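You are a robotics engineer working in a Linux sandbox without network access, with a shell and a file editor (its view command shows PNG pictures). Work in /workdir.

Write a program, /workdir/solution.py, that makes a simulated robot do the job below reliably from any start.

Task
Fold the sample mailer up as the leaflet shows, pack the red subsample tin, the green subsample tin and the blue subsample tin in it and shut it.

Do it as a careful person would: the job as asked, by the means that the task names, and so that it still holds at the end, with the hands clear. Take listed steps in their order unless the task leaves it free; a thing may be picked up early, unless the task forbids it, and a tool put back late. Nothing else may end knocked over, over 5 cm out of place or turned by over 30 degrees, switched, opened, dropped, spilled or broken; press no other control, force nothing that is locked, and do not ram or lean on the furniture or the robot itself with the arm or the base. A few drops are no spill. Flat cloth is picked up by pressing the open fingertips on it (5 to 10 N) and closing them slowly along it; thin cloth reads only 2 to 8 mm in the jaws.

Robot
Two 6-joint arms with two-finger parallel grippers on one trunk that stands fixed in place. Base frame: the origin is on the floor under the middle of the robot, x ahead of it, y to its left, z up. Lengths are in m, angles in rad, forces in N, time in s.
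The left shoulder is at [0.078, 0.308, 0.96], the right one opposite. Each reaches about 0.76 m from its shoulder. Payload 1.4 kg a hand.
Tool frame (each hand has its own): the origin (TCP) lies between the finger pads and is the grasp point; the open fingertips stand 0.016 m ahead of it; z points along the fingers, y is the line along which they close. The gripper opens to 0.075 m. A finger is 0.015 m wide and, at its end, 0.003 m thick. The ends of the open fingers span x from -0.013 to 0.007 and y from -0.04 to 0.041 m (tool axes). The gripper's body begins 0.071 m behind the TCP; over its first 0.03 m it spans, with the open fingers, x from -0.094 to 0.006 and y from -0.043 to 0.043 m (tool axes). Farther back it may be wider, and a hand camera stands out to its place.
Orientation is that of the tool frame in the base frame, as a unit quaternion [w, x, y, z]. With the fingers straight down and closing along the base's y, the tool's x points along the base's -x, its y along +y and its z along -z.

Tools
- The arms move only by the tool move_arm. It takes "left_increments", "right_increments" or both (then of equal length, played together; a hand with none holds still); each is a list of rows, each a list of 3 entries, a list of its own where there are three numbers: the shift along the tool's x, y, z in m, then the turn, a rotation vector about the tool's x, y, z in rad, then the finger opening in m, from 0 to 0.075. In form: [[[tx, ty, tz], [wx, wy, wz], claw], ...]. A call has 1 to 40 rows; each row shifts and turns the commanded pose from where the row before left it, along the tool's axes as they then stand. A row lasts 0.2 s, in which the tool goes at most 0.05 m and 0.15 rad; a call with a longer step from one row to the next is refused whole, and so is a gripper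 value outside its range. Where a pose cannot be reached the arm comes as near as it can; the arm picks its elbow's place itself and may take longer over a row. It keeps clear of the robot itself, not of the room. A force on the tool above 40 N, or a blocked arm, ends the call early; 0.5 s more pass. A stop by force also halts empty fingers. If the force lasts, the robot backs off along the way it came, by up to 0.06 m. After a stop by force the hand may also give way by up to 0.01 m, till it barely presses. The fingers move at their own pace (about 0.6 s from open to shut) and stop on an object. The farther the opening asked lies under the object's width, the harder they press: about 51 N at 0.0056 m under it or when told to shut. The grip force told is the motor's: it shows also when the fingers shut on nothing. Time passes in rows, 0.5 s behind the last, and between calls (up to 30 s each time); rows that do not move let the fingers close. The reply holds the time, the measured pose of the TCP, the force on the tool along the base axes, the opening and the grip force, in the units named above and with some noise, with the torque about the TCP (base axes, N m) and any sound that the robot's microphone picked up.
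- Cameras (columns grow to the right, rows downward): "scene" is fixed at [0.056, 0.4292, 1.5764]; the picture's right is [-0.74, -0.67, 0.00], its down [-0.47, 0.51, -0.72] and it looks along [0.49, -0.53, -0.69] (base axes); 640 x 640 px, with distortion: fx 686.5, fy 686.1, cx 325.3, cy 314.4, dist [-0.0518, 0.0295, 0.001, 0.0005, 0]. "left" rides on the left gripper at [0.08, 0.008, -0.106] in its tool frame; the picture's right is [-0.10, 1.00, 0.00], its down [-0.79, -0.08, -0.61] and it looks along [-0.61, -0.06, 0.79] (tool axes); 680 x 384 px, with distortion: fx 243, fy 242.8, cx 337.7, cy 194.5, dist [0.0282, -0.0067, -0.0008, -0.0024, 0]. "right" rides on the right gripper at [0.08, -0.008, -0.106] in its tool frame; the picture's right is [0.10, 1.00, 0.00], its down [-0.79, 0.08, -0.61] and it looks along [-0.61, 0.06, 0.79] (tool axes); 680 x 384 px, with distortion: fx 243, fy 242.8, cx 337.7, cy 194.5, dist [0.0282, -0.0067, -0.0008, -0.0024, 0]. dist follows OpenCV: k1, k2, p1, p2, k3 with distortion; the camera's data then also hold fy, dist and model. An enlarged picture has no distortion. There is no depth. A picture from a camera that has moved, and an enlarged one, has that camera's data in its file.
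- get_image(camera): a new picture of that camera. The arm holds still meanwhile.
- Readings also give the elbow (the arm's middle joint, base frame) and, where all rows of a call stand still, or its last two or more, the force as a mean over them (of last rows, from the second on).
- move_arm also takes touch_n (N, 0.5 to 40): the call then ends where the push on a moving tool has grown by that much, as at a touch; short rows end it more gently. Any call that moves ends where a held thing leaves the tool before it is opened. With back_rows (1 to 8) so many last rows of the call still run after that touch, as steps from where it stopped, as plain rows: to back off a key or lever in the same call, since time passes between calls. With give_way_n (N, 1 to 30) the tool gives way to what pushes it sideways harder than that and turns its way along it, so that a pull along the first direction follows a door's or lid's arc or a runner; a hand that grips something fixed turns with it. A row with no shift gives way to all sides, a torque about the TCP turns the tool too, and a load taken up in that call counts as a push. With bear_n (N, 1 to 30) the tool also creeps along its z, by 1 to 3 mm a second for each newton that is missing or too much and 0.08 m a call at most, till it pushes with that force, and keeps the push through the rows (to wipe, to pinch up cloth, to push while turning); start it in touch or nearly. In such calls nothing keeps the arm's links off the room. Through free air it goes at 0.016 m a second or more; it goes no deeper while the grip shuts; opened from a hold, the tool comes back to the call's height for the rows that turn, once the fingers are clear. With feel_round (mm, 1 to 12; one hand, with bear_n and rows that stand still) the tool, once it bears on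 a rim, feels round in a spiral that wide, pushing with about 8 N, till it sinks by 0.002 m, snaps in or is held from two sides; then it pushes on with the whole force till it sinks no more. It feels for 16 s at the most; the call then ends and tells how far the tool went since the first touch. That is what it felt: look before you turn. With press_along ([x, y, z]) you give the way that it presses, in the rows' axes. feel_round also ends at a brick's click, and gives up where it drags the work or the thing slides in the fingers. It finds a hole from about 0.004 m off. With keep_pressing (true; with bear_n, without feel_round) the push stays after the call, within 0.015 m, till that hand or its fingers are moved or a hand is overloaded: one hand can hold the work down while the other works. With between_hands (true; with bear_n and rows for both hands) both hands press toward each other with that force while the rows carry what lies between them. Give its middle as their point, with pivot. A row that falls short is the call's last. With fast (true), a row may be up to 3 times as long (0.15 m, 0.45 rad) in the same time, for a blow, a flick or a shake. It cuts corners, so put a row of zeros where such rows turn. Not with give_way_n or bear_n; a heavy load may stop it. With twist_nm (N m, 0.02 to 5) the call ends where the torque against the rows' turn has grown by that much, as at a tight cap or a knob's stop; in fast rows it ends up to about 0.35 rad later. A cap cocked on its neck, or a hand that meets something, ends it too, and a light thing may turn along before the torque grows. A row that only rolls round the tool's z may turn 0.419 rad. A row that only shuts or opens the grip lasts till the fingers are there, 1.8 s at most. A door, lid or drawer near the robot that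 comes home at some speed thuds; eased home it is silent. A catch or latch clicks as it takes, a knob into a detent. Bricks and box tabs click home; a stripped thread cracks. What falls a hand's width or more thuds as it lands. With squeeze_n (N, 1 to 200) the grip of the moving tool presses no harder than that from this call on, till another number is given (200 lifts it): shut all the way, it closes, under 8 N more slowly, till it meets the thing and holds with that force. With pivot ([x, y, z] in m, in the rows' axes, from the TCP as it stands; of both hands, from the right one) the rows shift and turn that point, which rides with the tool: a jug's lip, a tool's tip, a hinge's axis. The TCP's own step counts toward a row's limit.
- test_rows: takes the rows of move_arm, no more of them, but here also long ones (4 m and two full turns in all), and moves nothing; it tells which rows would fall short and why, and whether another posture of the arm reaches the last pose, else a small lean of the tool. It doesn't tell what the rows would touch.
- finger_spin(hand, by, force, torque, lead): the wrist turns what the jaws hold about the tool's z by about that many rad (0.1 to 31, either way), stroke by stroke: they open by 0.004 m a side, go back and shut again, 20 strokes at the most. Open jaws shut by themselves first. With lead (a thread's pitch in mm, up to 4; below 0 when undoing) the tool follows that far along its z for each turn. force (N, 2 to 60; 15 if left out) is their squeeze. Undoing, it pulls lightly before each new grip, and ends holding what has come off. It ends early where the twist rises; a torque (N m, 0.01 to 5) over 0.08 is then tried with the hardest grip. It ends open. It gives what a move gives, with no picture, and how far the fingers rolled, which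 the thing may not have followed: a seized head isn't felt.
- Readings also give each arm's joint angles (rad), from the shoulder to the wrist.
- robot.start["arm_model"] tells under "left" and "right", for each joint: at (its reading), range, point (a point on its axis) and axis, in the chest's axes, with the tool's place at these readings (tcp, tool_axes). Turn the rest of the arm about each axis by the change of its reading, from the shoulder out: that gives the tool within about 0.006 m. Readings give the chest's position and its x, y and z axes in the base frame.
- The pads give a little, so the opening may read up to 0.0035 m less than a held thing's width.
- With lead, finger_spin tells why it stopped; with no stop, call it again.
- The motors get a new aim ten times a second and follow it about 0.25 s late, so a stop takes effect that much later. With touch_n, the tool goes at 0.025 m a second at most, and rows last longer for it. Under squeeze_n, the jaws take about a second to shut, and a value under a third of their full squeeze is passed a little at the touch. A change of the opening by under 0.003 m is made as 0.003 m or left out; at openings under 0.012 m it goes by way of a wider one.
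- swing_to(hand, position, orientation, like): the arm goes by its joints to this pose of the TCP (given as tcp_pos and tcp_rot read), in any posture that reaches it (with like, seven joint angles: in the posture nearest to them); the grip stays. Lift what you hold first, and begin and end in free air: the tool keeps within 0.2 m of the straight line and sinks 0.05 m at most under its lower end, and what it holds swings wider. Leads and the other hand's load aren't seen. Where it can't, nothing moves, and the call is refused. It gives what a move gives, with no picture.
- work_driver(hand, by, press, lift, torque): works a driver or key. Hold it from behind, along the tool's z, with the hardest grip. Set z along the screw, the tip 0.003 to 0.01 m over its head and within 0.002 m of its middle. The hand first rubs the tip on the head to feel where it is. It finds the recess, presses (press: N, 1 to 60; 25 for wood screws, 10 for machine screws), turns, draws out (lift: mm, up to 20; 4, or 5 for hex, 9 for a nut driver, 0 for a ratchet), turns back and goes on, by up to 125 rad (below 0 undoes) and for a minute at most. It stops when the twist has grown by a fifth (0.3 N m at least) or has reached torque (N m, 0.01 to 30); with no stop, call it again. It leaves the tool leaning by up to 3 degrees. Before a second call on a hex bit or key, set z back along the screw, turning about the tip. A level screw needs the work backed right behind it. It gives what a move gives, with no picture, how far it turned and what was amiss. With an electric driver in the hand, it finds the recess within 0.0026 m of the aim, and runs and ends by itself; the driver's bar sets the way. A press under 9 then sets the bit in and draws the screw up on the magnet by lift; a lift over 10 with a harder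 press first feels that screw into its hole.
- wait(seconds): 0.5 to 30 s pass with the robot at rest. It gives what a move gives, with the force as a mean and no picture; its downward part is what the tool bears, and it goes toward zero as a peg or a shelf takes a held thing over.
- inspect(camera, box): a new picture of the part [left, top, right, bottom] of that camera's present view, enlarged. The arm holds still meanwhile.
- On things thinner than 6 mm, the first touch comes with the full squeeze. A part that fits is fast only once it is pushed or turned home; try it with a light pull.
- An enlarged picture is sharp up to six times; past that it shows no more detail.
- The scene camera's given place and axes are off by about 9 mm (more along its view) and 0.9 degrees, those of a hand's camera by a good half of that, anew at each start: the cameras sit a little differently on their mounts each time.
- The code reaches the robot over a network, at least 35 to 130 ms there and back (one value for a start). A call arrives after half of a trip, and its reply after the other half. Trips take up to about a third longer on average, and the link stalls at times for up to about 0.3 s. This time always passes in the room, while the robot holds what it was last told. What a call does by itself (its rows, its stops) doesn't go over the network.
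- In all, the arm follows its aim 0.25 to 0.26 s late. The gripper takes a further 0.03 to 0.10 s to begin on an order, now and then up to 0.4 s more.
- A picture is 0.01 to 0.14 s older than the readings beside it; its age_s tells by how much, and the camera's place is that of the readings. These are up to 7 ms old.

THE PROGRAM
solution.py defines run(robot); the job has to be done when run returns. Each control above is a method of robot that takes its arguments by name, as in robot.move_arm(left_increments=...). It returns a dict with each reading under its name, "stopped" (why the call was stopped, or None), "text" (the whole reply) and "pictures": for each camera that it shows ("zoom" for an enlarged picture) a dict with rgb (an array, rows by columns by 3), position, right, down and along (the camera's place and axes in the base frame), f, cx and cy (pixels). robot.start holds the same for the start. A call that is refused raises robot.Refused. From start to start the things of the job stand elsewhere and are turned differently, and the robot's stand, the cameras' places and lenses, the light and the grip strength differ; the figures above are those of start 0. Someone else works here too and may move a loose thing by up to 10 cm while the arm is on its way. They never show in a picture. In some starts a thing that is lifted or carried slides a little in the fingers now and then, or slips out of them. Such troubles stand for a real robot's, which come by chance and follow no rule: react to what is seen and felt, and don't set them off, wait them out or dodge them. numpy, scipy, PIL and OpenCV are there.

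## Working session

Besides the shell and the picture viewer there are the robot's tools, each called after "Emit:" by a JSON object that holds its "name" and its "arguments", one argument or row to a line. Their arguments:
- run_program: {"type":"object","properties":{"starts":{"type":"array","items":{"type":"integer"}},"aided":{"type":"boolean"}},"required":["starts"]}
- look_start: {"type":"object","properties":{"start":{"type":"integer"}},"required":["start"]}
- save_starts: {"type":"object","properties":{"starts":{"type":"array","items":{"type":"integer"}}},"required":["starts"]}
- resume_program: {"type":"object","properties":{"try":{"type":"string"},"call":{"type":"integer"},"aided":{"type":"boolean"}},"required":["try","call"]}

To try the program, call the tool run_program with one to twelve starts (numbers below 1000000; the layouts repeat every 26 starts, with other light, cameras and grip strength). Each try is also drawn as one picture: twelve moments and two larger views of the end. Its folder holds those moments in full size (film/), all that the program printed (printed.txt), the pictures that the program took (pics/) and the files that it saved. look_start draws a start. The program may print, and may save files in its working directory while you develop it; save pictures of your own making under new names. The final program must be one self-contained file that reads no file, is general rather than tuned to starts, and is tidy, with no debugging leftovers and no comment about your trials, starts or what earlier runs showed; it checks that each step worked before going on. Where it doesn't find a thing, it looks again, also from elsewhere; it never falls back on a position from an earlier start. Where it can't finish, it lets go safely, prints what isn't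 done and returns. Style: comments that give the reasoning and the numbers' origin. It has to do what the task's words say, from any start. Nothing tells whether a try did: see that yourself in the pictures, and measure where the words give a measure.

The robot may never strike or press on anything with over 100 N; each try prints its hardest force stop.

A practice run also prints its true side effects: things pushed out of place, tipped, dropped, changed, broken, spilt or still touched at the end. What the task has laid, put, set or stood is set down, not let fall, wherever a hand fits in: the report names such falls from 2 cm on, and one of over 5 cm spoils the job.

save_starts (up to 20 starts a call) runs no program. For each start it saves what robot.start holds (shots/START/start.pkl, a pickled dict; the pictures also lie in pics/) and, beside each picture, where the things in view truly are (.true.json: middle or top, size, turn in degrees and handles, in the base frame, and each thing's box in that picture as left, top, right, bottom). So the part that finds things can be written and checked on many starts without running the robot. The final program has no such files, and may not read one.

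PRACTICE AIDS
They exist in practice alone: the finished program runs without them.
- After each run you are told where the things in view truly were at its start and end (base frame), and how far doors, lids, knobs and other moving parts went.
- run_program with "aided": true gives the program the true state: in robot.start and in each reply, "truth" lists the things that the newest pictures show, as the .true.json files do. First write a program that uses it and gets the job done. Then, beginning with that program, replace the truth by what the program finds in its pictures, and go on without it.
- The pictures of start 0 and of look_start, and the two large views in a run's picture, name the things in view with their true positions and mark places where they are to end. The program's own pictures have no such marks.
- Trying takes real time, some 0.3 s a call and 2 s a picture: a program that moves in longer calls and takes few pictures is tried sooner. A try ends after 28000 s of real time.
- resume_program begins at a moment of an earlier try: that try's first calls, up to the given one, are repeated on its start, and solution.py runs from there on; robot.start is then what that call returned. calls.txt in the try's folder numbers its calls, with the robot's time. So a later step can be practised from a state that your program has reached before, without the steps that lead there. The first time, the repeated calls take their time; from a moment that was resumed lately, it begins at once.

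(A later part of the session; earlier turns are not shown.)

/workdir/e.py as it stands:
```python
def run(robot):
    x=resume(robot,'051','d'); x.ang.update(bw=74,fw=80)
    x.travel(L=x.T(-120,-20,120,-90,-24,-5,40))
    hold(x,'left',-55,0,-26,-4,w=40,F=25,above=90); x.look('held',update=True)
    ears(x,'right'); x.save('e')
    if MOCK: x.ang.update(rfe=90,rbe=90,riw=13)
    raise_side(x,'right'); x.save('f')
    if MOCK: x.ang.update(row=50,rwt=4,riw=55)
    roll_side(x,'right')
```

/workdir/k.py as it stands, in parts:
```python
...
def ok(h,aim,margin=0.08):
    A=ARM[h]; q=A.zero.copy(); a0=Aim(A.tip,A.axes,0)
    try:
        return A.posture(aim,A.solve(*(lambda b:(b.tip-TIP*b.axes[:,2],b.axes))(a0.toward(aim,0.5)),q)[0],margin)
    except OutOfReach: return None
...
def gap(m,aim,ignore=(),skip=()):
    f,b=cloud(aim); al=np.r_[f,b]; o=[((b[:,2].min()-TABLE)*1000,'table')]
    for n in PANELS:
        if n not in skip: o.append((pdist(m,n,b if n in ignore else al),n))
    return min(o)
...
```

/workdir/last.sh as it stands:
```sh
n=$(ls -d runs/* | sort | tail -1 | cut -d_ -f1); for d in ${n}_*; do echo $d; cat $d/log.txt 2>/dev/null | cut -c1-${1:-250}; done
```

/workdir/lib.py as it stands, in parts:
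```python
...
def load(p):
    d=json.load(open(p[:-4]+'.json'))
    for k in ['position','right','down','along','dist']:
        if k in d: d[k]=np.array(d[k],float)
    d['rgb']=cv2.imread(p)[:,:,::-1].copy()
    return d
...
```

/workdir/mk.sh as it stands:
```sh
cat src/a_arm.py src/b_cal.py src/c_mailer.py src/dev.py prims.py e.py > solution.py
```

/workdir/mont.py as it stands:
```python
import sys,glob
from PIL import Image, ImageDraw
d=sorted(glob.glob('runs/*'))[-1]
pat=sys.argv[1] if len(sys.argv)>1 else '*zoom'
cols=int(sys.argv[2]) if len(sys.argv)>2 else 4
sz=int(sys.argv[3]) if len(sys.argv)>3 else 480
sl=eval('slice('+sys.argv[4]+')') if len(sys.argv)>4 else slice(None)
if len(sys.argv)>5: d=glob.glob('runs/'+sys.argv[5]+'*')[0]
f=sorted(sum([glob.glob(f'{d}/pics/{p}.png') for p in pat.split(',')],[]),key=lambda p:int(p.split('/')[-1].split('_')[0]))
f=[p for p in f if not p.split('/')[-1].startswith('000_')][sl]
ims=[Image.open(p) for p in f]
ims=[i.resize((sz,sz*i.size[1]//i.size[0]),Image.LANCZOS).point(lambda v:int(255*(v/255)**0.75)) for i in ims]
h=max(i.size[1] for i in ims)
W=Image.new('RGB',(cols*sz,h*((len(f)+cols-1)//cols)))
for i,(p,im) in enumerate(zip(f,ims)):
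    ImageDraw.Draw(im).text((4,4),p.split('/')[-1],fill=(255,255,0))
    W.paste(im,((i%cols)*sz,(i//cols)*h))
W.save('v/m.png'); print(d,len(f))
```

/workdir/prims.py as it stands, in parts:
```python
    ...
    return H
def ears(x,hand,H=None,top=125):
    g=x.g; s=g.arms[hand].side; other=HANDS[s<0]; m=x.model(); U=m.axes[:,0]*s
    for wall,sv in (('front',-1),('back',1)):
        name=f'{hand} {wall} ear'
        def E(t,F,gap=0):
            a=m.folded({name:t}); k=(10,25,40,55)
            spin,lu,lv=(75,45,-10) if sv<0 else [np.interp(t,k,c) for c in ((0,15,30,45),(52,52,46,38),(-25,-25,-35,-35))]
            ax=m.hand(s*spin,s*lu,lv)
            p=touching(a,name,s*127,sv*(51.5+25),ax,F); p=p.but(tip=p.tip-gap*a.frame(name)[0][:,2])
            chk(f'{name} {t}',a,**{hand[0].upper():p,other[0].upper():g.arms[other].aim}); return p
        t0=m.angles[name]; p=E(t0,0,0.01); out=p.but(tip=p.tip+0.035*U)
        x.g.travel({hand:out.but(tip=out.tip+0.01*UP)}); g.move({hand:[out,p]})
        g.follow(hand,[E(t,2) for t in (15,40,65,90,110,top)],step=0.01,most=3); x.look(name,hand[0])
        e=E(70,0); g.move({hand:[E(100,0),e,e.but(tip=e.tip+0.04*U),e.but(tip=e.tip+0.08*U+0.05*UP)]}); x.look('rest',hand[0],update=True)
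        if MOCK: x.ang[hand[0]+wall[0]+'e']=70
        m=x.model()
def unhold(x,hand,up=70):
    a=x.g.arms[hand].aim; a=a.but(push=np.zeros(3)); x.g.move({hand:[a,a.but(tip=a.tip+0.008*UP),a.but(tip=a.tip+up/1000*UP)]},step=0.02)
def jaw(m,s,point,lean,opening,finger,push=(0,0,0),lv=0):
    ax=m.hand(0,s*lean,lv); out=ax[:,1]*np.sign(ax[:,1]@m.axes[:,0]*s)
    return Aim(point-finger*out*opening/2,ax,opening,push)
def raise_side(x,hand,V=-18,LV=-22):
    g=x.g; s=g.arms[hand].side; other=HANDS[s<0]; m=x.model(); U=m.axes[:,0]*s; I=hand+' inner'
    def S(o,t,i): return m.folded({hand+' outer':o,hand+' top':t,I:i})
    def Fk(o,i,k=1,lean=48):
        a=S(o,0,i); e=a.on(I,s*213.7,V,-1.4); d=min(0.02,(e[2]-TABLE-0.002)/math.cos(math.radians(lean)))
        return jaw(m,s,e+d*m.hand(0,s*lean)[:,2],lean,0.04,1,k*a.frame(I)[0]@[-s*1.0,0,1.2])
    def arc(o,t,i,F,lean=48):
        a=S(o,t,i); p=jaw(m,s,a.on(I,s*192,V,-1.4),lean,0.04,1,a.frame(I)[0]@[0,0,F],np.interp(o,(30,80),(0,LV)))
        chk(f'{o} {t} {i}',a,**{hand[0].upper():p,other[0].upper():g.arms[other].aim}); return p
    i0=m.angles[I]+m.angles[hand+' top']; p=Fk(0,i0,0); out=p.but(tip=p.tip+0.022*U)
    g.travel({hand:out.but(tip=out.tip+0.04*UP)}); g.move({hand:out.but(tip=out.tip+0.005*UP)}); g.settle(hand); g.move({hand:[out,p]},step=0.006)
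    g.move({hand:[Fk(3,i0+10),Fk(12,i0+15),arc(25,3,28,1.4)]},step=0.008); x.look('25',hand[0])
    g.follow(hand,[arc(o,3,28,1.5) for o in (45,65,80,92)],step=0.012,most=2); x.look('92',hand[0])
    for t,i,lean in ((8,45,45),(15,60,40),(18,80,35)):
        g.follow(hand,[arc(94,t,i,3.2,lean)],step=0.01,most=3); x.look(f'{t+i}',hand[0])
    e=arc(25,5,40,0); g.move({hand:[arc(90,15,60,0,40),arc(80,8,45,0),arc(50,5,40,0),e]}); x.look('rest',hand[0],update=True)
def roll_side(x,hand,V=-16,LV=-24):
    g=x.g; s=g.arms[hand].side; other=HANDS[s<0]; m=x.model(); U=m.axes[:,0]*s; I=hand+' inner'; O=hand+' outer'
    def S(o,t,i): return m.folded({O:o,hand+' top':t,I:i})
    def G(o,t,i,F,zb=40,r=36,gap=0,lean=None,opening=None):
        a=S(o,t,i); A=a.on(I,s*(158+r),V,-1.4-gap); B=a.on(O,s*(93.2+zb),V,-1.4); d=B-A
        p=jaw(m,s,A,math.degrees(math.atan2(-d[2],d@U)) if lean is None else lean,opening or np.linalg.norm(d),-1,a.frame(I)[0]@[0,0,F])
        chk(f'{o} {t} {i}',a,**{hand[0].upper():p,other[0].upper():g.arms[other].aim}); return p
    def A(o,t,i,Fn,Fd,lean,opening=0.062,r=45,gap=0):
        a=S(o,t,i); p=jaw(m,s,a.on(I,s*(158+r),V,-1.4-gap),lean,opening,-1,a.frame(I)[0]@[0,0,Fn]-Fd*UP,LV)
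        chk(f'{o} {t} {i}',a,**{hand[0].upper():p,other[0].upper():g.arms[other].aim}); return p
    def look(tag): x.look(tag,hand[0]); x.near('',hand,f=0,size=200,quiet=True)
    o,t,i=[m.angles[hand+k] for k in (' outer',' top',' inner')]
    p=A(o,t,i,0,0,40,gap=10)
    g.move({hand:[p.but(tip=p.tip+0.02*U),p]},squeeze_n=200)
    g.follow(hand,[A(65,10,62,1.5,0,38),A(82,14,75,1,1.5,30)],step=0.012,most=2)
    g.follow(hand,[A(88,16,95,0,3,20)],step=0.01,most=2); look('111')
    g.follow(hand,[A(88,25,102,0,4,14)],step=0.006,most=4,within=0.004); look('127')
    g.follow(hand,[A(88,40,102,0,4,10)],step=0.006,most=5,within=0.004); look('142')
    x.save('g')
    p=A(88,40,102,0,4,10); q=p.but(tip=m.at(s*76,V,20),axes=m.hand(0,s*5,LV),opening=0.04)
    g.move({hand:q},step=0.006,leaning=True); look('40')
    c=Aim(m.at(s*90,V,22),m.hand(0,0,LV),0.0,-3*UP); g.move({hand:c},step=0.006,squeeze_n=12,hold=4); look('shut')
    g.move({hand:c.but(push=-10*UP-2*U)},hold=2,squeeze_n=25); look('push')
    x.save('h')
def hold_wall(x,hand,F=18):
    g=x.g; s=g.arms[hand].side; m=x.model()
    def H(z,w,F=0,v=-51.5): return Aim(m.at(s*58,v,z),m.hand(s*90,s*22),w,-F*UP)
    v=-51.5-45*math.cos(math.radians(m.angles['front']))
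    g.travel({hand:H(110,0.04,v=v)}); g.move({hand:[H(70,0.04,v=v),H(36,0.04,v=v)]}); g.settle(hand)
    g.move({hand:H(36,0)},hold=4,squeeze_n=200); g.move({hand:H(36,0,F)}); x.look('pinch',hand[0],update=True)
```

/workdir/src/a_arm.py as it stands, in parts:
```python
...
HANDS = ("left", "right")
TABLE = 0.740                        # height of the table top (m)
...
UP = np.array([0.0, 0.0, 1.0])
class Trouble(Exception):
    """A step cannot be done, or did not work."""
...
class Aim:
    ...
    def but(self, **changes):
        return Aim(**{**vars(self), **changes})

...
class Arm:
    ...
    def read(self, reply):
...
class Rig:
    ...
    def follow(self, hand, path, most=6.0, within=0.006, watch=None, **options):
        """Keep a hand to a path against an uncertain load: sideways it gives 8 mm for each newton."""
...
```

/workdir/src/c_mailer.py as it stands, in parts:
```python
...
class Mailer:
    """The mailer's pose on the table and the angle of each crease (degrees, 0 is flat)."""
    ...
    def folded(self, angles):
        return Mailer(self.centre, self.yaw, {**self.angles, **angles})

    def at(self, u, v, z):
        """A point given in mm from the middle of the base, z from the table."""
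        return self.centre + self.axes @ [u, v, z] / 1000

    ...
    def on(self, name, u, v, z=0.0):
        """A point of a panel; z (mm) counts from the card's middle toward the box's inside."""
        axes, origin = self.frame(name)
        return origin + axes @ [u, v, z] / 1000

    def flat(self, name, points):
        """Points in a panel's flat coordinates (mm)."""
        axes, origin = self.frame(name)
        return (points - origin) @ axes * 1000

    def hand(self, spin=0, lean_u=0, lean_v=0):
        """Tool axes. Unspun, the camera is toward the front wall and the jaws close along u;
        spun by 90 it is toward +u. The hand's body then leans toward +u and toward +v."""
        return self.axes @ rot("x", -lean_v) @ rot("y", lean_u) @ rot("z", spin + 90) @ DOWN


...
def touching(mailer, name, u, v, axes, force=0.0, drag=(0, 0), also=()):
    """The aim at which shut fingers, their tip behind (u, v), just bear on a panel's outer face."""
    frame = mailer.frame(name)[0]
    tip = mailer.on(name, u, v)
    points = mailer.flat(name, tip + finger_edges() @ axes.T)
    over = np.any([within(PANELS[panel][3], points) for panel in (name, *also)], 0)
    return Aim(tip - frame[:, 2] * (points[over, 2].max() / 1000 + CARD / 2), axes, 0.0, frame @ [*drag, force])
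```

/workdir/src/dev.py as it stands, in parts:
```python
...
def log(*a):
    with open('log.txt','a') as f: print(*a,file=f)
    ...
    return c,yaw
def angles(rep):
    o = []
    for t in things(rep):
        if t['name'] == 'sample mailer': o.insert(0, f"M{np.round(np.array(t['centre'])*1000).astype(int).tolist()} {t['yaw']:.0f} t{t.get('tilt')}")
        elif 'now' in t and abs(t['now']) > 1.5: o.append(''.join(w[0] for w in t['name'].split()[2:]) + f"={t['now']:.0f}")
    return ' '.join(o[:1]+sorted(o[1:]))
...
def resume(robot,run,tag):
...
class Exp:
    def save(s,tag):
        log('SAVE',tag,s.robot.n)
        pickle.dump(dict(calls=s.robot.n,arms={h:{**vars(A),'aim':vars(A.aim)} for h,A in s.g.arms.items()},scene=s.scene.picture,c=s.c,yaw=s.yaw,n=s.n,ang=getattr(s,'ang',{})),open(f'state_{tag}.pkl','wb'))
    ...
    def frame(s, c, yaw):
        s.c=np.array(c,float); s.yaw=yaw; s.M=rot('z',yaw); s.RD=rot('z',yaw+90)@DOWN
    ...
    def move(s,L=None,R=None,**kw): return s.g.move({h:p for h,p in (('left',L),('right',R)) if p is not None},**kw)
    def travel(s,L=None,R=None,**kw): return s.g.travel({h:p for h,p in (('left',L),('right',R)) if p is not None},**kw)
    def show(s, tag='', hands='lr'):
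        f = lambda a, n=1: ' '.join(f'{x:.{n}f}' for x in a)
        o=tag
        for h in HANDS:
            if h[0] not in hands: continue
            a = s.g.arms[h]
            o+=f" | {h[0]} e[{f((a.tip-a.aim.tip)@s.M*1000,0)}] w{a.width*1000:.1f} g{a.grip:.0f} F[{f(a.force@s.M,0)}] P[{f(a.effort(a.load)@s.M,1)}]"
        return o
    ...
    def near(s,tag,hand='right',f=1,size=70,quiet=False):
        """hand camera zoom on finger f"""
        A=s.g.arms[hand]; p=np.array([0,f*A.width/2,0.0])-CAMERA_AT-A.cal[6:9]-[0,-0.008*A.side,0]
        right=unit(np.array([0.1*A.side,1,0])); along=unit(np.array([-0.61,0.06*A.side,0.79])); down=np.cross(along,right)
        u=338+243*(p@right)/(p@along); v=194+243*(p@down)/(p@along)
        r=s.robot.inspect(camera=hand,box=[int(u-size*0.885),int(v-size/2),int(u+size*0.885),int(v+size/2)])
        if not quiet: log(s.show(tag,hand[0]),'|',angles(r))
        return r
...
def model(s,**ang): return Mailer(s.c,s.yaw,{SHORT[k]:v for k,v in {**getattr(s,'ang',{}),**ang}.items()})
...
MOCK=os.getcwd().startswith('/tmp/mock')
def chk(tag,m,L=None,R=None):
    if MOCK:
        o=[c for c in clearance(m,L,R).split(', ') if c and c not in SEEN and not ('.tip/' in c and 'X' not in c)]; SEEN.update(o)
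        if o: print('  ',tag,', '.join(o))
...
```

```bash
cd /workdir && python3 - <<'E'
s=open('prims.py').read()
a=s.index('def ears('); b=s.index('def unhold(')
s=s[:a]+'''def ear(x,hand,wall,top=140,r=30):
    g=x.g; s=g.arms[hand].side; other=HANDS[s<0]; m=x.model(); U=m.axes[:,0]*s; sv=1 if wall=='back' else -1
    name=f'{hand} {wall} ear'
    def E(t,F,gap=0):
        a=m.folded({name:t})
        k,cs=((90,120),((75,90),(45,42),(-10,0))) if sv<0 else ((10,25,40,55,90,140),((0,15,30,45,70,85),(52,52,46,40,40,40),(-20,-25,-33,-35,-30,-30)))
        spin,lu,lv=[np.interp(t,k,c) for c in cs]
        p=touching(a,name,s*(90+r),sv*(51.5+21),m.hand(s*spin,s*lu,lv),F); p=p.but(tip=p.tip-gap*a.frame(name)[0][:,2])
        chk(f'{name} {t}',a,**{hand[0].upper():p,other[0].upper():g.arms[other].aim}); return p
    t0=m.angles[name]; p=E(t0,0,0.01); out=p.but(tip=p.tip+0.04*U+0.01*UP)
    x.g.travel({hand:out.but(tip=out.tip+0.01*UP)}); g.move({hand:[out,p]})
    for t in [t for t in (-5,15,35,55,75,95,112,127) if t0+5<t<top-5]+[top]:
        g.follow(hand,[E(t,1.6)],step=0.008,most=2.5,within=0.006 if t<top else 0.003)
        if not MOCK and DEBUG: log(x.show(str(t),hand[0]))
    x.look(name,hand[0])
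    e=E(70,0); g.move({hand:[E(110,0),E(90,0),e,e.but(tip=e.tip+0.04*U),e.but(tip=e.tip+0.08*U+0.05*UP)]},step=0.02); x.look('rest',hand[0],update=True)
    if MOCK: x.ang[hand[0]+wall[0]+'e']=80
DEBUG=True
def ears(x,hand,top=140):
    for wall in ('back','front'):
        for _ in range(2):
            ear(x,hand,wall,top)
            if x.ang[hand[0]+wall[0]+'e']>60: break
        else: raise Trouble('ear')
'''+s[b:]
s=s.replace("x.look('25',hand[0])\n","x.look('25',hand[0])\n    if not MOCK and x.ang.get(hand[0]+'ow',0)<12: raise Trouble('outer')\n")
s=s.replace("x.look('92',hand[0])\n","x.look('92',hand[0])\n    if not MOCK and x.ang.get(hand[0]+'ow',0)<60: raise Trouble('outer')\n")
open('prims.py','w').write(s)
s=open('src/dev.py').read()
s=s.replace("elif 'now' in t and abs(t['now']) > 1.5: o.append(","elif 'now' in t and abs(t['now']-LAST.get(t['name'],0)) > 1.5: LAST[t['name']]=t['now']; o.append(").replace("def angles(rep):","LAST={}\ndef angles(rep):")
open('src/dev.py','w').write(s)
E
sh mk.sh && python3 mock.py 15
```

```text
   right back ear 15 R.fing/right back ear 5
   right back ear 35 R.fing/right wing 4, R.body/right wing X7
   right back ear 55 R.body/right wing 2
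   right front ear -5 R.fing/right front ear 4
   25 3 28 R.tip/right inner X15
   45 3 28 R.tip/right inner X24
   94 8 45 R.tip/right inner X1
   94 15 60 R.tip/right inner X2, LR tip 16
   94 18 80 R.tip/right inner X3
   25 5 40 R.tip/right inner X22
   90 15 60 LR tip 22
   80 8 45 R.tip/right inner X0
   88 25 102 R.tip/right inner X33
   88 40 102 R.tip/right inner X29
15 ok 66 85
```

```bash
cd /workdir && cat > s1.py <<'E'
exec(open('k.py').read())
import itertools,sys
G=np.array(list(itertools.product(range(0,106,15),(20,30,38,44,50,55),(-48,-40,-32,-24,-15,-5))))
for bw in (72,88):
  m=Mailer([0.425,-0.03,TABLE],-97,{'front':80,'back':bw,'right inner':13,'left inner':13})
  ts=(0,20,40,60,80,100,120,140); S=[]
  for t in ts:
    sc=[]
    for sp,lu,lv in G:
      g=99
      for h,s in (('right',1),('left',-1)):
        name=f'{h} back ear'; a=m.folded({name:t})
        p=touching(a,name,s*122,51.5+22,a.hand(s*sp,s*lu,lv)); off=abs(a.flat(name,p.tip)[2])
        if h=='right':
            g=min(12,gap(a,p,ignore=(name,))[0])-max(0,off-(14 if t<50 else 9))
            if g<1: break
        if ok(h,p) is None: g=-9; break
      sc.append(g)
    S.append(np.array(sc))
  D=np.abs(G[:,None]-G[None]); C=((D/[30,12,12])**2).sum(-1)
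  cost=20/np.maximum(S[0],0.1); back=[]
  for s in S[1:]:
    T=cost[:,None]+C; back.append(T.argmin(0)); cost=T.min(0)+20/np.maximum(s,0.1)
  i=cost.argmin(); P=[i]
  for b in back[::-1]: P.append(b[P[-1]])
  print(bw,[(t,*G[i].tolist(),round(s[i])) for t,i,s in zip(ts,P[::-1],S)])
E
time python3 s1.py
```

```text
72 [(0, 0, 55, -15, 9), (20, 0, 50, -24, 12), (40, 0, 50, -32, 12), (60, 0, 44, -40, 12), (80, 0, 38, -40, 12), (100, 15, 38, -40, 12), (120, 30, 38, -40, 12), (140, 30, 38, -40, 12)]
88 [(0, 0, 55, -24, 11), (20, 0, 50, -32, 12), (40, 0, 50, -32, 7), (60, 60, 38, -40, 8), (80, 75, 38, -32, 11), (100, 75, 38, -32, 12), (120, 75, 38, -32, 12), (140, 75, 38, -32, 12)]
real	1m15.222s
user	1m13.086s
sys	0m1.012s
```

```bash
cd /workdir && python3 - <<'E'
s=open('prims.py').read()
s=s.replace("((10,25,40,55,90,140),((0,15,30,45,70,85),(52,52,46,40,40,40),(-20,-25,-33,-35,-30,-30)))","((0,20,40,60,80,120),((0,0,0,0,5,30),(54,50,50,44,38,38),(-17,-24,-32,-40,-40,-40)))").replace("top=140,r=30","top=140,r=32").replace("sv*(51.5+21)","sv*(51.5+22)")
open('prims.py','w').write(s)
E
sh mk.sh && python3 mock.py 15 | grep -v inner
```

```text
   right back ear 55 R.body/right wing 4
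   right back ear 75 R.body/right wing 5
   right back ear 95 R.body/right wing 0
   right back ear 140 R.body/lid 3, R.body/right wing X4
   right back ear 70 R.body/right wing 6
   right back ear 110 R.body/right wing X0
   right back ear 90 R.body/right wing 1
   right front ear -5 R.fing/right front ear 6
   90 15 60 LR tip 22
15 ok 67 86
```

```bash
cd /workdir && sed -i "s/x.ang.update(bw=74,fw=80)/x.ang.update(bw=76,fw=80,l=0,tf=0)/" e.py && sh mk.sh && python3 mock.py 15 | grep -v inner
```

```text
   right front ear -5 R.fing/right front ear 6
   90 15 60 LR tip 22
15 ok 67 86
```

Emit:
{"name": "resume_program", "arguments": {
  "try": "051_start15",
  "call": 119,
  "aided": true
}}

```text
start 15: the program ran to its end; ended at 273 s after 92 calls; force stops 0; side effects: mailer is still touched; mailer right side is still touched; mailer right inner is still touched; picture: runs/053_start15/film.png
truly, at the start (base frame, m): sample mailer middle [0.427, -0.042, 0.741], turned -97.0 degrees; subsample tin middle [0.498, 0.216, 0.749], turned -120.0 degrees; sample mailer inside top [0.431, -0.042, 0.743], turned -97.0 degrees; subsample tin middle [0.609, 0.157, 0.749], turned -179.0 degrees; subsample tin middle [0.563, -0.313, 0.749], turned -100.0 degrees; sample mailer left front ear middle [0.361, 0.079, 0.741], turned to -0.0 degrees (shut 90.0, open 0.0); sample mailer left inner wall middle [0.448, 0.144, 0.741], turned to -0.0 degrees (shut 90.0, open 0.0); sample mailer left wall top middle [0.445, 0.112, 0.741], turned to -0.0 degrees (shut 90.0, open 0.0); sample mailer left outer wall middle [0.441, 0.08, 0.741], turned to -0.0 degrees (shut 90.0, open 0.0); sample mailer right front ear middle [0.336, -0.144, 0.741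], turned to -0.0 degrees (shut 90.0, open 0.0); sample mailer front wall middle [0.347, -0.032, 0.741], turned to 0.0 degrees (shut 90.0, open 0.0); sample mailer right outer wall middle [0.413, -0.163, 0.741], turned to -0.0 degrees (shut 90.0, open 0.0); sample mailer left back ear middle [0.518, 0.061, 0.741], turned to 0.0 degrees (shut 90.0, open 0.0); sample mailer right wall top middle [0.409, -0.195, 0.741], turned to -0.0 degrees (shut 90.0, open 0.0); sample mailer right inner wall middle [0.406, -0.227, 0.741], turned to -0.0 degrees (shut 90.0, open 0.0); sample mailer right back ear middle [0.493, -0.162, 0.741], turned to 0.0 degrees (shut 90.0, open 0.0)
truly, at the end (base frame, m): sample mailer middle [0.43, -0.039, 0.741], turned -97.0 degrees; subsample tin middle [0.498, 0.216, 0.749], turned -120.0 degrees; sample mailer inside top [0.433, -0.039, 0.743], turned -97.0 degrees; subsample tin middle [0.609, 0.157, 0.749], turned -179.0 degrees; subsample tin middle [0.563, -0.313, 0.749], turned -100.0 degrees; sample mailer right front ear middle [0.38, -0.124, 0.775], turned to 89.3 degrees (shut 90.0, open 0.0); sample mailer right inner wall middle [0.42, -0.118, 0.777], turned to 114.0 degrees (shut 90.0, open 0.0); sample mailer right outer wall middle [0.418, -0.132, 0.771], turned to 89.6 degrees (shut 90.0, open 0.0); sample mailer right wall top middle [0.418, -0.129, 0.802], turned to 48.0 degrees (shut 90.0, open 0.0); sample mailer left outer wall middle [0.444, 0.083, 0.742], turned to 0.3 degrees (shut 90.0, open 0.0); sample mailer right back ear middle [0.462, -0.133, 0.776], turned to 89.4 degrees (shut 90.0, open 0.0); sample mailer left front ear middle [0.377, 0.08, 0.766], turned to -18.5 degrees (shut 90.0, open 0.0); sample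 mailer left back ear middle [0.507, 0.065, 0.766], turned to -1.0 degrees (shut 90.0, open 0.0); sample mailer front wall middle [0.37, -0.031, 0.769], turned to 72.2 degrees (shut 90.0, open 0.0); sample mailer back wall middle [0.493, -0.047, 0.768], turned to 64.0 degrees (shut 90.0, open 0.0); sample mailer left wall top middle [0.448, 0.115, 0.742], turned to -0.7 degrees (shut 90.0, open 0.0)
truly, parts that move: sample mailer left front ear turns from 90 (shut) to 0 (open) degrees: -0 at the start, -18.9 to -0 on the way, -18.5 at the end; sample mailer left inner wall turns from 90 (shut) to 0 (open) degrees: -0 at the start, -0 to 13.4 on the way, 13.4 at the end; sample mailer left wall top turns from 90 (shut) to 0 (open) degrees: -0 at the start, -0.8 to -0 on the way, -0.7 at the end; sample mailer left outer wall turns from 90 (shut) to 0 (open) degrees: -0 at the start, -0 to 0.3 on the way, 0.3 at the end; sample mailer right front ear turns from 90 (shut) to 0 (open) degrees: -0 at the start, -18.8 to 141.7 on the way, 89.3 at the end; sample mailer front wall turns from 90 (shut) to 0 (open) degrees: 0 at the start, 0 to 92 on the way, 72.2 at the end; sample mailer right outer wall turns from 90 (shut) to 0 (open) degrees: -0 at the start, -0 to 95.2 on the way, 89.6 at the end; sample mailer left back ear turns from 90 (shut) to 0 (open) degrees: 0 at the start, -1.1 to 0 on the way, -1 at the end
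```

```bash
cd /workdir && sh last.sh
```

```text
runs/053_start15
held | l e[4 -5 -6] w39.5 g0 F[2 1 25] P[-0.0 0.6 -25.0] | r e[3 -6 -2] w40.0 g0 F[0 4 -0] P[0.0 0.0 0.0] | M[431, -41, 741] -97 t0 bw=77 fw=80 lfe=-19 liw=13 riw=13 rlw=-4
15 | r e[1 -5 -2] w0.0 g42 F[2 5 -4] P[-0.9 -1.0 0.4]
35 | r e[-1 -1 -1] w0.0 g41 F[2 5 -3] P[-1.5 0.9 0.3]
55 | r e[-1 -3 1] w0.0 g42 F[2 3 -3] P[-1.6 -0.1 1.5]
75 | r e[-2 6 5] w0.0 g42 F[-1 3 -1] P[-1.1 2.0 -0.4]
95 | r e[-2 2 3] w0.0 g42 F[0 4 -4] P[-1.2 2.5 -0.7]
112 | r e[1 2 2] w0.0 g42 F[2 -1 -4] P[-1.0 3.0 -0.0]
127 | r e[-2 7 5] w0.0 g42 F[2 0 2] P[-0.5 -1.4 0.4]
140 | r e[-0 1 1] w0.0 g42 F[3 -3 3] P[-1.3 -1.1 -0.2]
right back ear | r e[-0 1 1] w0.0 g42 F[3 -3 3] P[-1.3 -1.1 -0.2] | M[430, -40, 741] -97 t0 bw=64 rbe=134 rfe=-19
rest | r e[-1 5 3] w0.0 g41 F[-1 -2 -3] P[0.0 0.0 0.0] | M[430, -40, 741] -97 t0 rbe=74
-5 | r e[-1 8 3] w0.0 g41 F[1 -4 2] P[-0.4 -0.7 1.1]
15 | r e[-2 4 3] w0.0 g42 F[-1 -5 2] P[0.7 0.0 0.1]
35 | r e[-1 -1 0] w0.0 g42 F[-1 -6 2] P[0.0 -0.9 -0.6]
55 | r e[2 -4 -3] w0.0 g42 F[4 -6 2] P[-2.6 -0.4 -1.3]
75 | r e[2 -4 -2] w0.0 g42 F[4 -4 2] P[-1.9 -1.9 -0.9]
95 | r e[-2 2 0] w0.0 g42 F[3 -4 2] P[-2.2 -1.0 -0.6]
112 | r e[-0 -1 1] w0.0 g42 F[2 -4 2] P[-1.4 -1.8 0.6]
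127 | r e[3 -1 -1] w0.0 g41 F[3 -5 2] P[-1.4 1.6 0.1]
140 | r e[-0 -3 -1] w0.0 g42 F[1 4 -2] P[-1.4 0.9 1.1]
right front ear | r e[-0 -3 -1] w0.0 g42 F[1 4 -2] P[-1.4 0.9 1.1] | M[430, -40, 741] -97 t0 fw=72 rfe=139
rest | r e[1 5 3] w0.0 g42 F[-2 -1 -3] P[0.0 0.0 0.0] | M[430, -40, 741] -97 t0 rfe=76
SAVE e 168
25 | r e[1 -3 -0] w40.0 g0 F[3 5 -2] P[-1.2 0.0 0.8] | M[430, -39, 741] -97 t0 riw=24 row=25 rwt=7
92 | r e[-1 1 -0] w40.0 g0 F[3 -5 2] P[-1.8 1.9 -1.1] | M[430, -39, 741] -97 t0 rbe=90 rfe=90 riw=28 row=90 rwt=10
53 | r e[-2 2 1] w39.9 g0 F[4 -3 4] P[-2.5 1.3 -1.5] | M[430, -39, 741] -97 t0 rbe=102 rfe=106 riw=37 row=95 rwt=16
75 | r e[-1 2 1] w39.8 g0 F[2 -5 3] P[0.1 -1.1 -1.4] | M[430, -39, 741] -97 t0 rbe=95 rfe=97 riw=44 row=92 rwt=36
98 | r e[5 2 -3] w39.9 g0 F[2 -2 4] P[-1.0 1.8 -1.4] | M[430, -39, 741] -97 t0 rbe=87 rfe=88 row=86 rwt=67
rest | r e[2 3 -2] w40.0 g0 F[-1 -5 1] P[0.0 0.0 0.0] | M[430, -39, 741] -97 t0 rbe=74 rfe=76 riw=21 row=32 rwt=32
SAVE f 189
111 | r e[-2 -2 -2] w62.1 g1 F[3 -4 2] P[-0.2 0.9 -1.3] | M[430, -39, 741] -97 t0 rbe=88 rfe=88 riw=47 row=86 rwt=66
127 | r e[-2 -2 -1] w62.1 g1 F[2 -4 2] P[-0.2 0.9 -2.3] | M[430, -39, 741] -97 t0 riw=65 rwt=63
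142 | r e[-1 -1 -1] w62.1 g1 F[2 -4 3] P[0.1 2.3 -1.4] | M[430, -39, 741] -97 t0 riw=84 row=88 rwt=58
SAVE g 202
40 | r e[2 2 1] w40.6 g1 F[3 -4 3] P[1.4 1.0 -1.4] | M[430, -39, 741] -97 t0 riw=94 rwt=53
shut | r e[-8 2 -2] w27.3 g9 F[2 -2 2] P[-0.0 0.0 -3.0] | M[430, -39, 741] -97 t0 rbe=89 riw=108 rwt=49
push | r e[-6 2 -1] w21.8 g23 F[4 -1 10] P[-2.0 -0.0 -10.0] | M[430, -39, 741] -97 t0 riw=114 row=90
SAVE h 211
```

```bash
cd /workdir && python3 - <<'E'
s=open('prims.py').read()
a=s.index('def roll_side('); b=s.index('def hold_wall(')
s=s[:a]+'''def roll_side(x,hand,V=-12,LV=-20):
    g=x.g; s=g.arms[hand].side; other=HANDS[s<0]; m=x.model(); U=m.axes[:,0]*s; I=hand+' inner'; O=hand+' outer'
    def S(o,t,i): return m.folded({O:o,hand+' top':t,I:i})
    def A(o,t,i,Fn,Fd,lean,opening=0.045,r=25,gap=0):
        a=S(o,t,i); p=jaw(m,s,a.on(I,s*(158+r),V,-1.4-gap),lean,opening,-1,a.frame(I)[0]@[0,0,Fn]-Fd*UP,LV)
        chk(f'{o} {t} {i}',a,**{hand[0].upper():p,other[0].upper():g.arms[other].aim}); return p
    def B(z,lean,opening,F):
        p=jaw(m,s,m.at(s*94.6,V,z),lean,opening,1,-F*UP,LV); chk(f'B{z}',S(90,80,80),**{hand[0].upper():p,other[0].upper():g.arms[other].aim}); return p
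    def look(tag): x.look(tag,hand[0]); x.near('',hand,f=0,size=200,quiet=True)
    o,t,i=[m.angles[hand+k] for k in (' outer',' top',' inner')]
    p=A(o,t,i,0,0,42,0.04,gap=10)
    g.move({hand:[p.but(tip=p.tip+0.02*U),p]},squeeze_n=200)
    g.follow(hand,[A(60,t+5,i+8,1.5,0,42,0.04),A(80,t+12,i+15,1.5,1.5,38)],step=0.012,most=2); look('80')
    g.follow(hand,[A(88,60,45,0,4,33,r=22)],step=0.008,most=2); look('105')
    g.move({hand:B(38,26,0.034,6)},step=0.004); look('34')
    x.save('g')
    g.move({hand:B(36,14,0.024,9)},step=0.004,swing=0.05); look('24')
    g.move({hand:B(32,4,0.016,10)},step=0.004,swing=0.05); look('16')
    g.move({hand:B(30,0,0.0,10)},squeeze_n=8,hold=3); look('shut')
    g.move({hand:B(14,0,0.0,20)},step=0.003); look('slide')
    x.save('h')
    g.move({hand:B(14,0,0.0,20)},squeeze_n=30,hold=3); look('hard')
    g.move({hand:B(14,0,0.0,0)},hold=1); g.move({hand:B(14,0,0.03,0).but(tip=m.at(s*90,V,20))},hold=3,squeeze_n=200); look('open')
'''+s[b:]
open('prims.py','w').write(s)
E
cat > e.py <<'E'
def run(robot):
    x=resume(robot,'053','f')
    roll_side(x,'right')
E
sh mk.sh && python3 mock.py 15
```

```text
   60 37.4 29.2 R.tip/right inner X0
   80 44.4 36.2 R.tip/right inner X1
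   B38 R.tip/right front ear X12, R.tip/right outer X21
   B36 R.tip/right front ear X8, R.tip/right outer X17
   B32 R.tip/right front ear X5, R.tip/right outer X12, R.tip/right inner X16, R.fing/right front ear 3, R.fing/right outer X14, R.fing/right top 3, R.fing/right inner 4
   B30 R.tip/right front ear X4, R.tip/right outer X8, R.tip/right top X6, R.fing/right front ear 1, R.fing/right outer X9, R.fing/right top X5, R.fing/right inner X4
   B14 R.fing/right front ear X12, R.fing/right outer X18, R.fing/right top X21, R.fing/right inner X14, R.body/right outer 4, R.body/right top 2, R.body/right inner 3
   B14 R.tip/right outer X10, R.fing/right outer X21, R.fing/right top 1
15 ok 16 21
```

```bash
cd /workdir && python3 - <<'E'
s=open('prims.py').read()
s=s.replace("p=jaw(m,s,m.at(s*94.6,V,z),lean,opening,1,-F*UP,LV);","p=jaw(m,s,m.at(s*94.6,V,z),lean,opening or 0.011,1,-F*UP,LV).but(opening=opening);")
open('prims.py','w').write(s)
E
sh mk.sh && python3 mock.py 15 | tail -1
```

```text
15 ok 16 21
```

Emit:
{"name": "resume_program", "arguments": {
  "try": "053_start15",
  "call": 189,
  "aided": true
}}

```text
start 15: the program ran to its end; ended at 284 s after 34 calls; force stops 0; side effects: mailer is still touched; mailer right roll is still touched; mailer right inner is still touched; picture: runs/054_start15/film.png
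truly, at the start (base frame, m): sample mailer middle [0.427, -0.042, 0.741], turned -97.0 degrees; subsample tin middle [0.498, 0.216, 0.749], turned -120.0 degrees; sample mailer inside top [0.431, -0.042, 0.743], turned -97.0 degrees; subsample tin middle [0.609, 0.157, 0.749], turned -179.0 degrees; subsample tin middle [0.563, -0.313, 0.749], turned -100.0 degrees; sample mailer left front ear middle [0.361, 0.079, 0.741], turned to -0.0 degrees (shut 90.0, open 0.0); sample mailer left inner wall middle [0.448, 0.144, 0.741], turned to -0.0 degrees (shut 90.0, open 0.0); sample mailer left wall top middle [0.445, 0.112, 0.741], turned to -0.0 degrees (shut 90.0, open 0.0); sample mailer left outer wall middle [0.441, 0.08, 0.741], turned to -0.0 degrees (shut 90.0, open 0.0); sample mailer right front ear middle [0.336, -0.144, 0.741], turned to -0.0 degrees (shut 90.0, open 0.0); sample mailer front wall middle [0.347, -0.032, 0.741], turned to 0.0 degrees (shut 90.0, open 0.0); sample mailer right outer wall middle [0.413, -0.163, 0.741], turned to -0.0 degrees (shut 90.0, open 0.0); sample mailer left back ear middle [0.518, 0.061, 0.741], turned to 0.0 degrees (shut 90.0, open 0.0); sample mailer right wall top middle [0.409, -0.195, 0.741], turned to -0.0 degrees (shut 90.0, open 0.0); sample mailer right inner wall middle [0.406, -0.227, 0.741], turned to -0.0 degrees (shut 90.0, open 0.0); sample mailer right back ear middle [0.493, -0.162, 0.741], turned to 0.0 degrees (shut 90.0, open 0.0)
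truly, at the end (base frame, m): sample mailer middle [0.421, -0.028, 0.741], turned -101.0 degrees; sample mailer inside top [0.425, -0.028, 0.743], turned -101.0 degrees; subsample tin middle [0.609, 0.157, 0.749], turned -179.0 degrees; subsample tin middle [0.563, -0.313, 0.749], turned -100.0 degrees; sample mailer right inner wall middle [0.394, -0.168, 0.791], turned to 20.7 degrees (shut 90.0, open 0.0); sample mailer right wall top middle [0.393, -0.175, 0.76], turned to 69.2 degrees (shut 90.0, open 0.0); sample mailer right outer wall middle [0.398, -0.147, 0.749], turned to 15.3 degrees (shut 90.0, open 0.0); sample mailer right front ear middle [0.364, -0.114, 0.775], turned to 76.3 degrees (shut 90.0, open 0.0); sample mailer left outer wall middle [0.444, 0.093, 0.742], turned to 0.1 degrees (shut 90.0, open 0.0); sample mailer right back ear middle [0.446, -0.13, 0.776], turned to 73.9 degrees (shut 90.0, open 0.0); sample mailer left front ear middle [0.377, 0.094, 0.765], turned to -18.1 degrees (shut 90.0, open 0.0); sample mailer left back ear middle [0.505, 0.071, 0.766], turned to -1.0 degrees (shut 90.0, open 0.0); sample mailer front wall middle [0.362, -0.016, 0.769], turned to 71.7 degrees (shut 90.0, open 0.0); sample mailer left wall top middle [0.45, 0.124, 0.742], turned to -0.7 degrees (shut 90.0, open 0.0); sample mailer back wall middle [0.484, -0.04, 0.768], turned to 64.1 degrees (shut 90.0, open 0.0); sample mailer left inner wall middle [0.456, 0.155, 0.748], turned to 13.4 degrees (shut 90.0, open 0.0)
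truly, parts that move: sample mailer left front ear turns from 90 (shut) to 0 (open) degrees: -0 at the start, -18.9 to -0 on the way, -18.1 at the end; sample mailer left inner wall turns from 90 (shut) to 0 (open) degrees: -0 at the start, -0 to 13.4 on the way, 13.4 at the end; sample mailer left wall top turns from 90 (shut) to 0 (open) degrees: -0 at the start, -0.8 to -0 on the way, -0.7 at the end; sample mailer left outer wall turns from 90 (shut) to 0 (open) degrees: -0 at the start, -0 to 0.3 on the way, 0.1 at the end; sample mailer right front ear turns from 90 (shut) to 0 (open) degrees: -0 at the start, -18.8 to 141.7 on the way, 76.3 at the end; sample mailer front wall turns from 90 (shut) to 0 (open) degrees: 0 at the start, 0 to 92 on the way, 71.7 at the end; sample mailer right outer wall turns from 90 (shut) to 0 (open) degrees: -0 at the start, -0.2 to 95.2 on the way, 15.3 at the end; sample mailer left back ear turns from 90 (shut) to 0 (open) degrees: 0 at the start, -1.1 to 0 on the way, -1 at the end
```

```bash
cd /workdir && sh last.sh
```

```text
runs/054_start15
80 | r e[31 5 -12] w43.6 g3 F[12 -4 9] P[-2.2 0.8 -3.6] | M[430, -37, 741] -96 t0 bw=64 fw=72 lfe=-18 rbe=74 rfe=76 riw=17 row=28 rwt=59
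105 | r e[42 6 -19] w43.9 g4 F[11 -3 4] P[-2.0 0.1 -3.9] | M[430, -36, 741] -96 t0 riw=20 row=10 rwt=66
34 | r e[47 13 -13] w34.2 g4 F[9 3 1] P[-0.0 -0.0 -6.0] | M[430, -34, 741] -96 t0 row=17 rwt=68
SAVE g 204
24 | r e[48 -3 -23] w24.1 g3 F[10 -1 3] P[0.0 -0.0 -9.0] | M[423, -30, 741] -100 t0 riw=24 row=4
16 | r e[48 -7 -22] w15.9 g3 F[9 1 3] P[-0.0 -0.0 -10.0] | M[422, -29, 741] -101 t0 riw=27 row=1 rwt=70
shut | r e[50 -10 -20] w2.9 g9 F[10 -1 3] P[0.0 -0.0 -10.0] | M[421, -28, 741] -101 t0 rwt=76
slide | r e[49 -10 -6] w4.2 g7 F[6 2 27] P[0.0 -0.0 -20.0] | M[421, -28, 741] -101 t0 rwt=79
SAVE h 216
hard | r e[49 -10 -7] w2.7 g32 F[6 3 27] P[-0.0 0.0 -20.0] | M[421, -28, 741] -101 t0 riw=11 rwt=92
open | r e[33 -10 -3] w29.9 g2 F[5 -2 -2] P[0.0 0.0 0.0] | M[421, -28, 741] -101 t0 riw=21 row=15 rwt=69
```

```bash
cd /workdir && python3 mont.py '*zoom' 2 520 -16,-12; python3 -c "
import pickle;print(pickle.load(open('runs/053_start15/state_f.pkl','rb'))['ang'])"
```

```text
runs/054_start15 4
{'liw': 13.4, 'lwt': -0.7, 'low': 0.3, 'lfe': -18.5, 'lbe': -1.0, 'fw': 71.6, 'llw': 0.4, 'bw': 63.9, 'l': 1.0, 'rfe': 76.3, 'row': 32.5, 'riw': 21.2, 'rwt': 32.4, 'rbe': 74.2, 'rlw': -4.4, 'tf': 0}
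```

View /workdir/v/m.png

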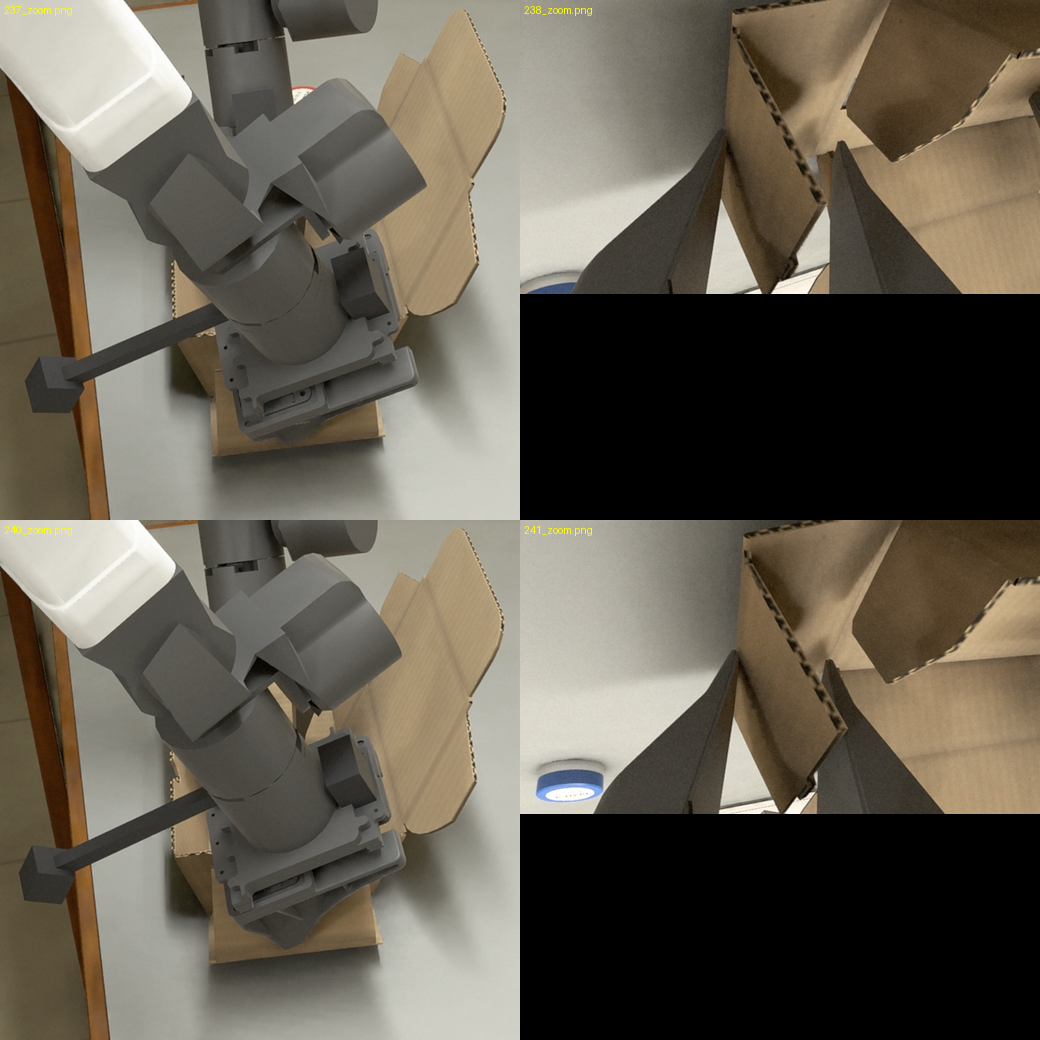

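```bash
cd /workdir && python3 - <<'E'
s=open('prims.py').read()
s=s.replace("    g.move({hand:[p.but(tip=p.tip+0.02*U),p]},squeeze_n=200)","    a=g.arms[hand].aim; g.move({hand:[a.but(tip=a.tip+0.05*UP+0.02*U),p.but(tip=p.tip+0.05*UP+0.03*U),p.but(tip=p.tip+0.02*U),p]},squeeze_n=200)")
s=s.replace("look('80')\n","look('80')\n    if not MOCK and x.ang[hand[0]+'ow']<60: raise Trouble('outer')\n")
open('prims.py','w').write(s)
E
sh mk.sh && python3 mock.py 15 | tail -1
```

```text
15 ok 16 22
```

Emit:
{"name": "resume_program", "arguments": {
  "try": "053_start15",
  "call": 189,
  "aided": true
}}

```text
start 15: the program ran to its end; ended at 282 s after 30 calls; force stops 1, the hardest at 40 N; side effects: mailer is still touched; mailer right side is still touched; mailer right inner is still touched; picture: runs/055_start15/film.png
truly, at the start (base frame, m): sample mailer middle [0.427, -0.042, 0.741], turned -97.0 degrees; subsample tin middle [0.498, 0.216, 0.749], turned -120.0 degrees; sample mailer inside top [0.431, -0.042, 0.743], turned -97.0 degrees; subsample tin middle [0.609, 0.157, 0.749], turned -179.0 degrees; subsample tin middle [0.563, -0.313, 0.749], turned -100.0 degrees; sample mailer left front ear middle [0.361, 0.079, 0.741], turned to -0.0 degrees (shut 90.0, open 0.0); sample mailer left inner wall middle [0.448, 0.144, 0.741], turned to -0.0 degrees (shut 90.0, open 0.0); sample mailer left wall top middle [0.445, 0.112, 0.741], turned to -0.0 degrees (shut 90.0, open 0.0); sample mailer left outer wall middle [0.441, 0.08, 0.741], turned to -0.0 degrees (shut 90.0, open 0.0); sample mailer right front ear middle [0.336, -0.144, 0.741], turned to -0.0 degrees (shut 90.0, open 0.0); sample mailer front wall middle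 [0.347, -0.032, 0.741], turned to 0.0 degrees (shut 90.0, open 0.0); sample mailer right outer wall middle [0.413, -0.163, 0.741], turned to -0.0 degrees (shut 90.0, open 0.0); sample mailer left back ear middle [0.518, 0.061, 0.741], turned to 0.0 degrees (shut 90.0, open 0.0); sample mailer right wall top middle [0.409, -0.195, 0.741], turned to -0.0 degrees (shut 90.0, open 0.0); sample mailer right inner wall middle [0.406, -0.227, 0.741], turned to -0.0 degrees (shut 90.0, open 0.0); sample mailer right back ear middle [0.493, -0.162, 0.741], turned to 0.0 degrees (shut 90.0, open 0.0)
truly, at the end (base frame, m): sample mailer middle [0.427, -0.047, 0.746], turned -98.0 degrees; subsample tin middle [0.498, 0.216, 0.749], turned -120.0 degrees; sample mailer inside top [0.431, -0.048, 0.748], turned -98.0 degrees; subsample tin middle [0.563, -0.313, 0.749], turned -100.0 degrees; sample mailer right inner wall middle [0.417, -0.123, 0.786], turned to 111.3 degrees (shut 90.0, open 0.0); sample mailer right outer wall middle [0.415, -0.139, 0.78], turned to 89.4 degrees (shut 90.0, open 0.0); sample mailer right front ear middle [0.378, -0.13, 0.783], turned to 89.2 degrees (shut 90.0, open 0.0); sample mailer right wall top middle [0.415, -0.135, 0.811], turned to 46.2 degrees (shut 90.0, open 0.0); sample mailer left outer wall middle [0.443, 0.074, 0.742], turned to 2.6 degrees (shut 90.0, open 0.0); sample mailer right back ear middle [0.458, -0.141, 0.785], turned to 89.3 degrees (shut 90.0, open 0.0); sample mailer left front ear middle [0.378, 0.073, 0.766], turned to -13.9 degrees (shut 90.0, open 0.0); sample mailer left back ear middle [0.505, 0.057, 0.765], turned to -1.0 degrees (shut 90.0, open 0.0); sample mailer front wall middle [0.368, -0.038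, 0.774], turned to 73.9 degrees (shut 90.0, open 0.0); sample mailer back wall middle [0.49, -0.054, 0.772], turned to 64.9 degrees (shut 90.0, open 0.0); sample mailer left inner wall middle [0.452, 0.137, 0.748], turned to 13.4 degrees (shut 90.0, open 0.0); sample mailer left lid wing middle [0.537, 0.047, 0.839], turned to 0.4 degrees (shut 90.0, open 0.0)
truly, parts that move: sample mailer left front ear turns from 90 (shut) to 0 (open) degrees: -0 at the start, -18.5 to -0 on the way, -13.9 at the end; sample mailer left inner wall turns from 90 (shut) to 0 (open) degrees: -0 at the start, -0 to 13.4 on the way, 13.4 at the end; sample mailer left wall top turns from 90 (shut) to 0 (open) degrees: -0 at the start, -0.7 to -0 on the way, -0.2 at the end; sample mailer left outer wall turns from 90 (shut) to 0 (open) degrees: -0 at the start, -0 to 2.6 on the way, 2.6 at the end; sample mailer right front ear turns from 90 (shut) to 0 (open) degrees: -0 at the start, -0 to 89.4 on the way, 89.2 at the end; sample mailer front wall turns from 90 (shut) to 0 (open) degrees: 0 at the start, 0 to 73.9 on the way, 73.9 at the end; sample mailer right outer wall turns from 90 (shut) to 0 (open) degrees: -0 at the start, -0 to 89.8 on the way, 89.4 at the end; sample mailer left back ear turns from 90 (shut) to 0 (open) degrees: 0 at the start, -1 to 0 on the way, -1 at the end
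```

```bash
cd /workdir && sh last.sh
```

```text
runs/055_start15
80 | r e[1 -1 -2] w46.1 g0 F[2 -5 3] P[-0.6 2.0 -3.2] | M[430, -39, 741] -97 t0 bw=64 fw=72 lfe=-18 rbe=85 rfe=86 riw=30 row=81 rwt=54
105 | r e[1 -1 -2] w46.1 g1 F[2 -5 4] P[-0.4 1.9 -3.8] | M[430, -39, 741] -97 t0 rbe=88 rfe=89 riw=42 row=86 rwt=68
34 | r e[2 4 1] w34.1 g0 F[1 0 2] P[-0.0 0.0 -6.0] | M[430, -39, 741] -97 t0 riw=56 rwt=65
SAVE g 200
STOPPED stopped in row 5 (right hand): the held thing left the tool; the commanded pose is now the measured one
24 | r e[0 0 0] w24.6 g3 F[-2 3 0] P[0.0 -0.1 -9.1] | M[430, -39, 741] -97 t0 riw=100 row=89 rwt=51
16 | r e[-1 1 2] w17.9 g18 F[4 -4 10] P[-0.0 0.0 -10.0] | M[429, -39, 741] -97 t0 rbe=89 riw=111
shut | r e[-4 0 5] w20.5 g11 F[4 -4 13] P[0.0 -0.0 -10.0] | M[429, -39, 741] -97 t0 riw=109 rwt=48
STOPPED stopped in row 6 (right hand): the force on the tool passed its limit at 40 N (the readings are from after the stop); the commanded pose is now the measured one
slide | r e[0 0 0] w26.3 g12 F[1 -1 2] P[0.2 -0.1 -20.3] | M[429, -39, 741] -97 t0 riw=113
SAVE h 212
hard | r e[-2 -2 -5] w19.0 g27 F[4 -3 19] P[0.0 0.0 -20.0] | M[427, -41, 741] -98 t0 riw=116 rwt=52
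open | r e[-1 -3 -2] w28.7 g6 F[-1 0 -5] P[0.0 0.0 0.0] | M[427, -47, 746] -98 t3 fw=74 lfe=-14 low=3 riw=111 rwt=46
```

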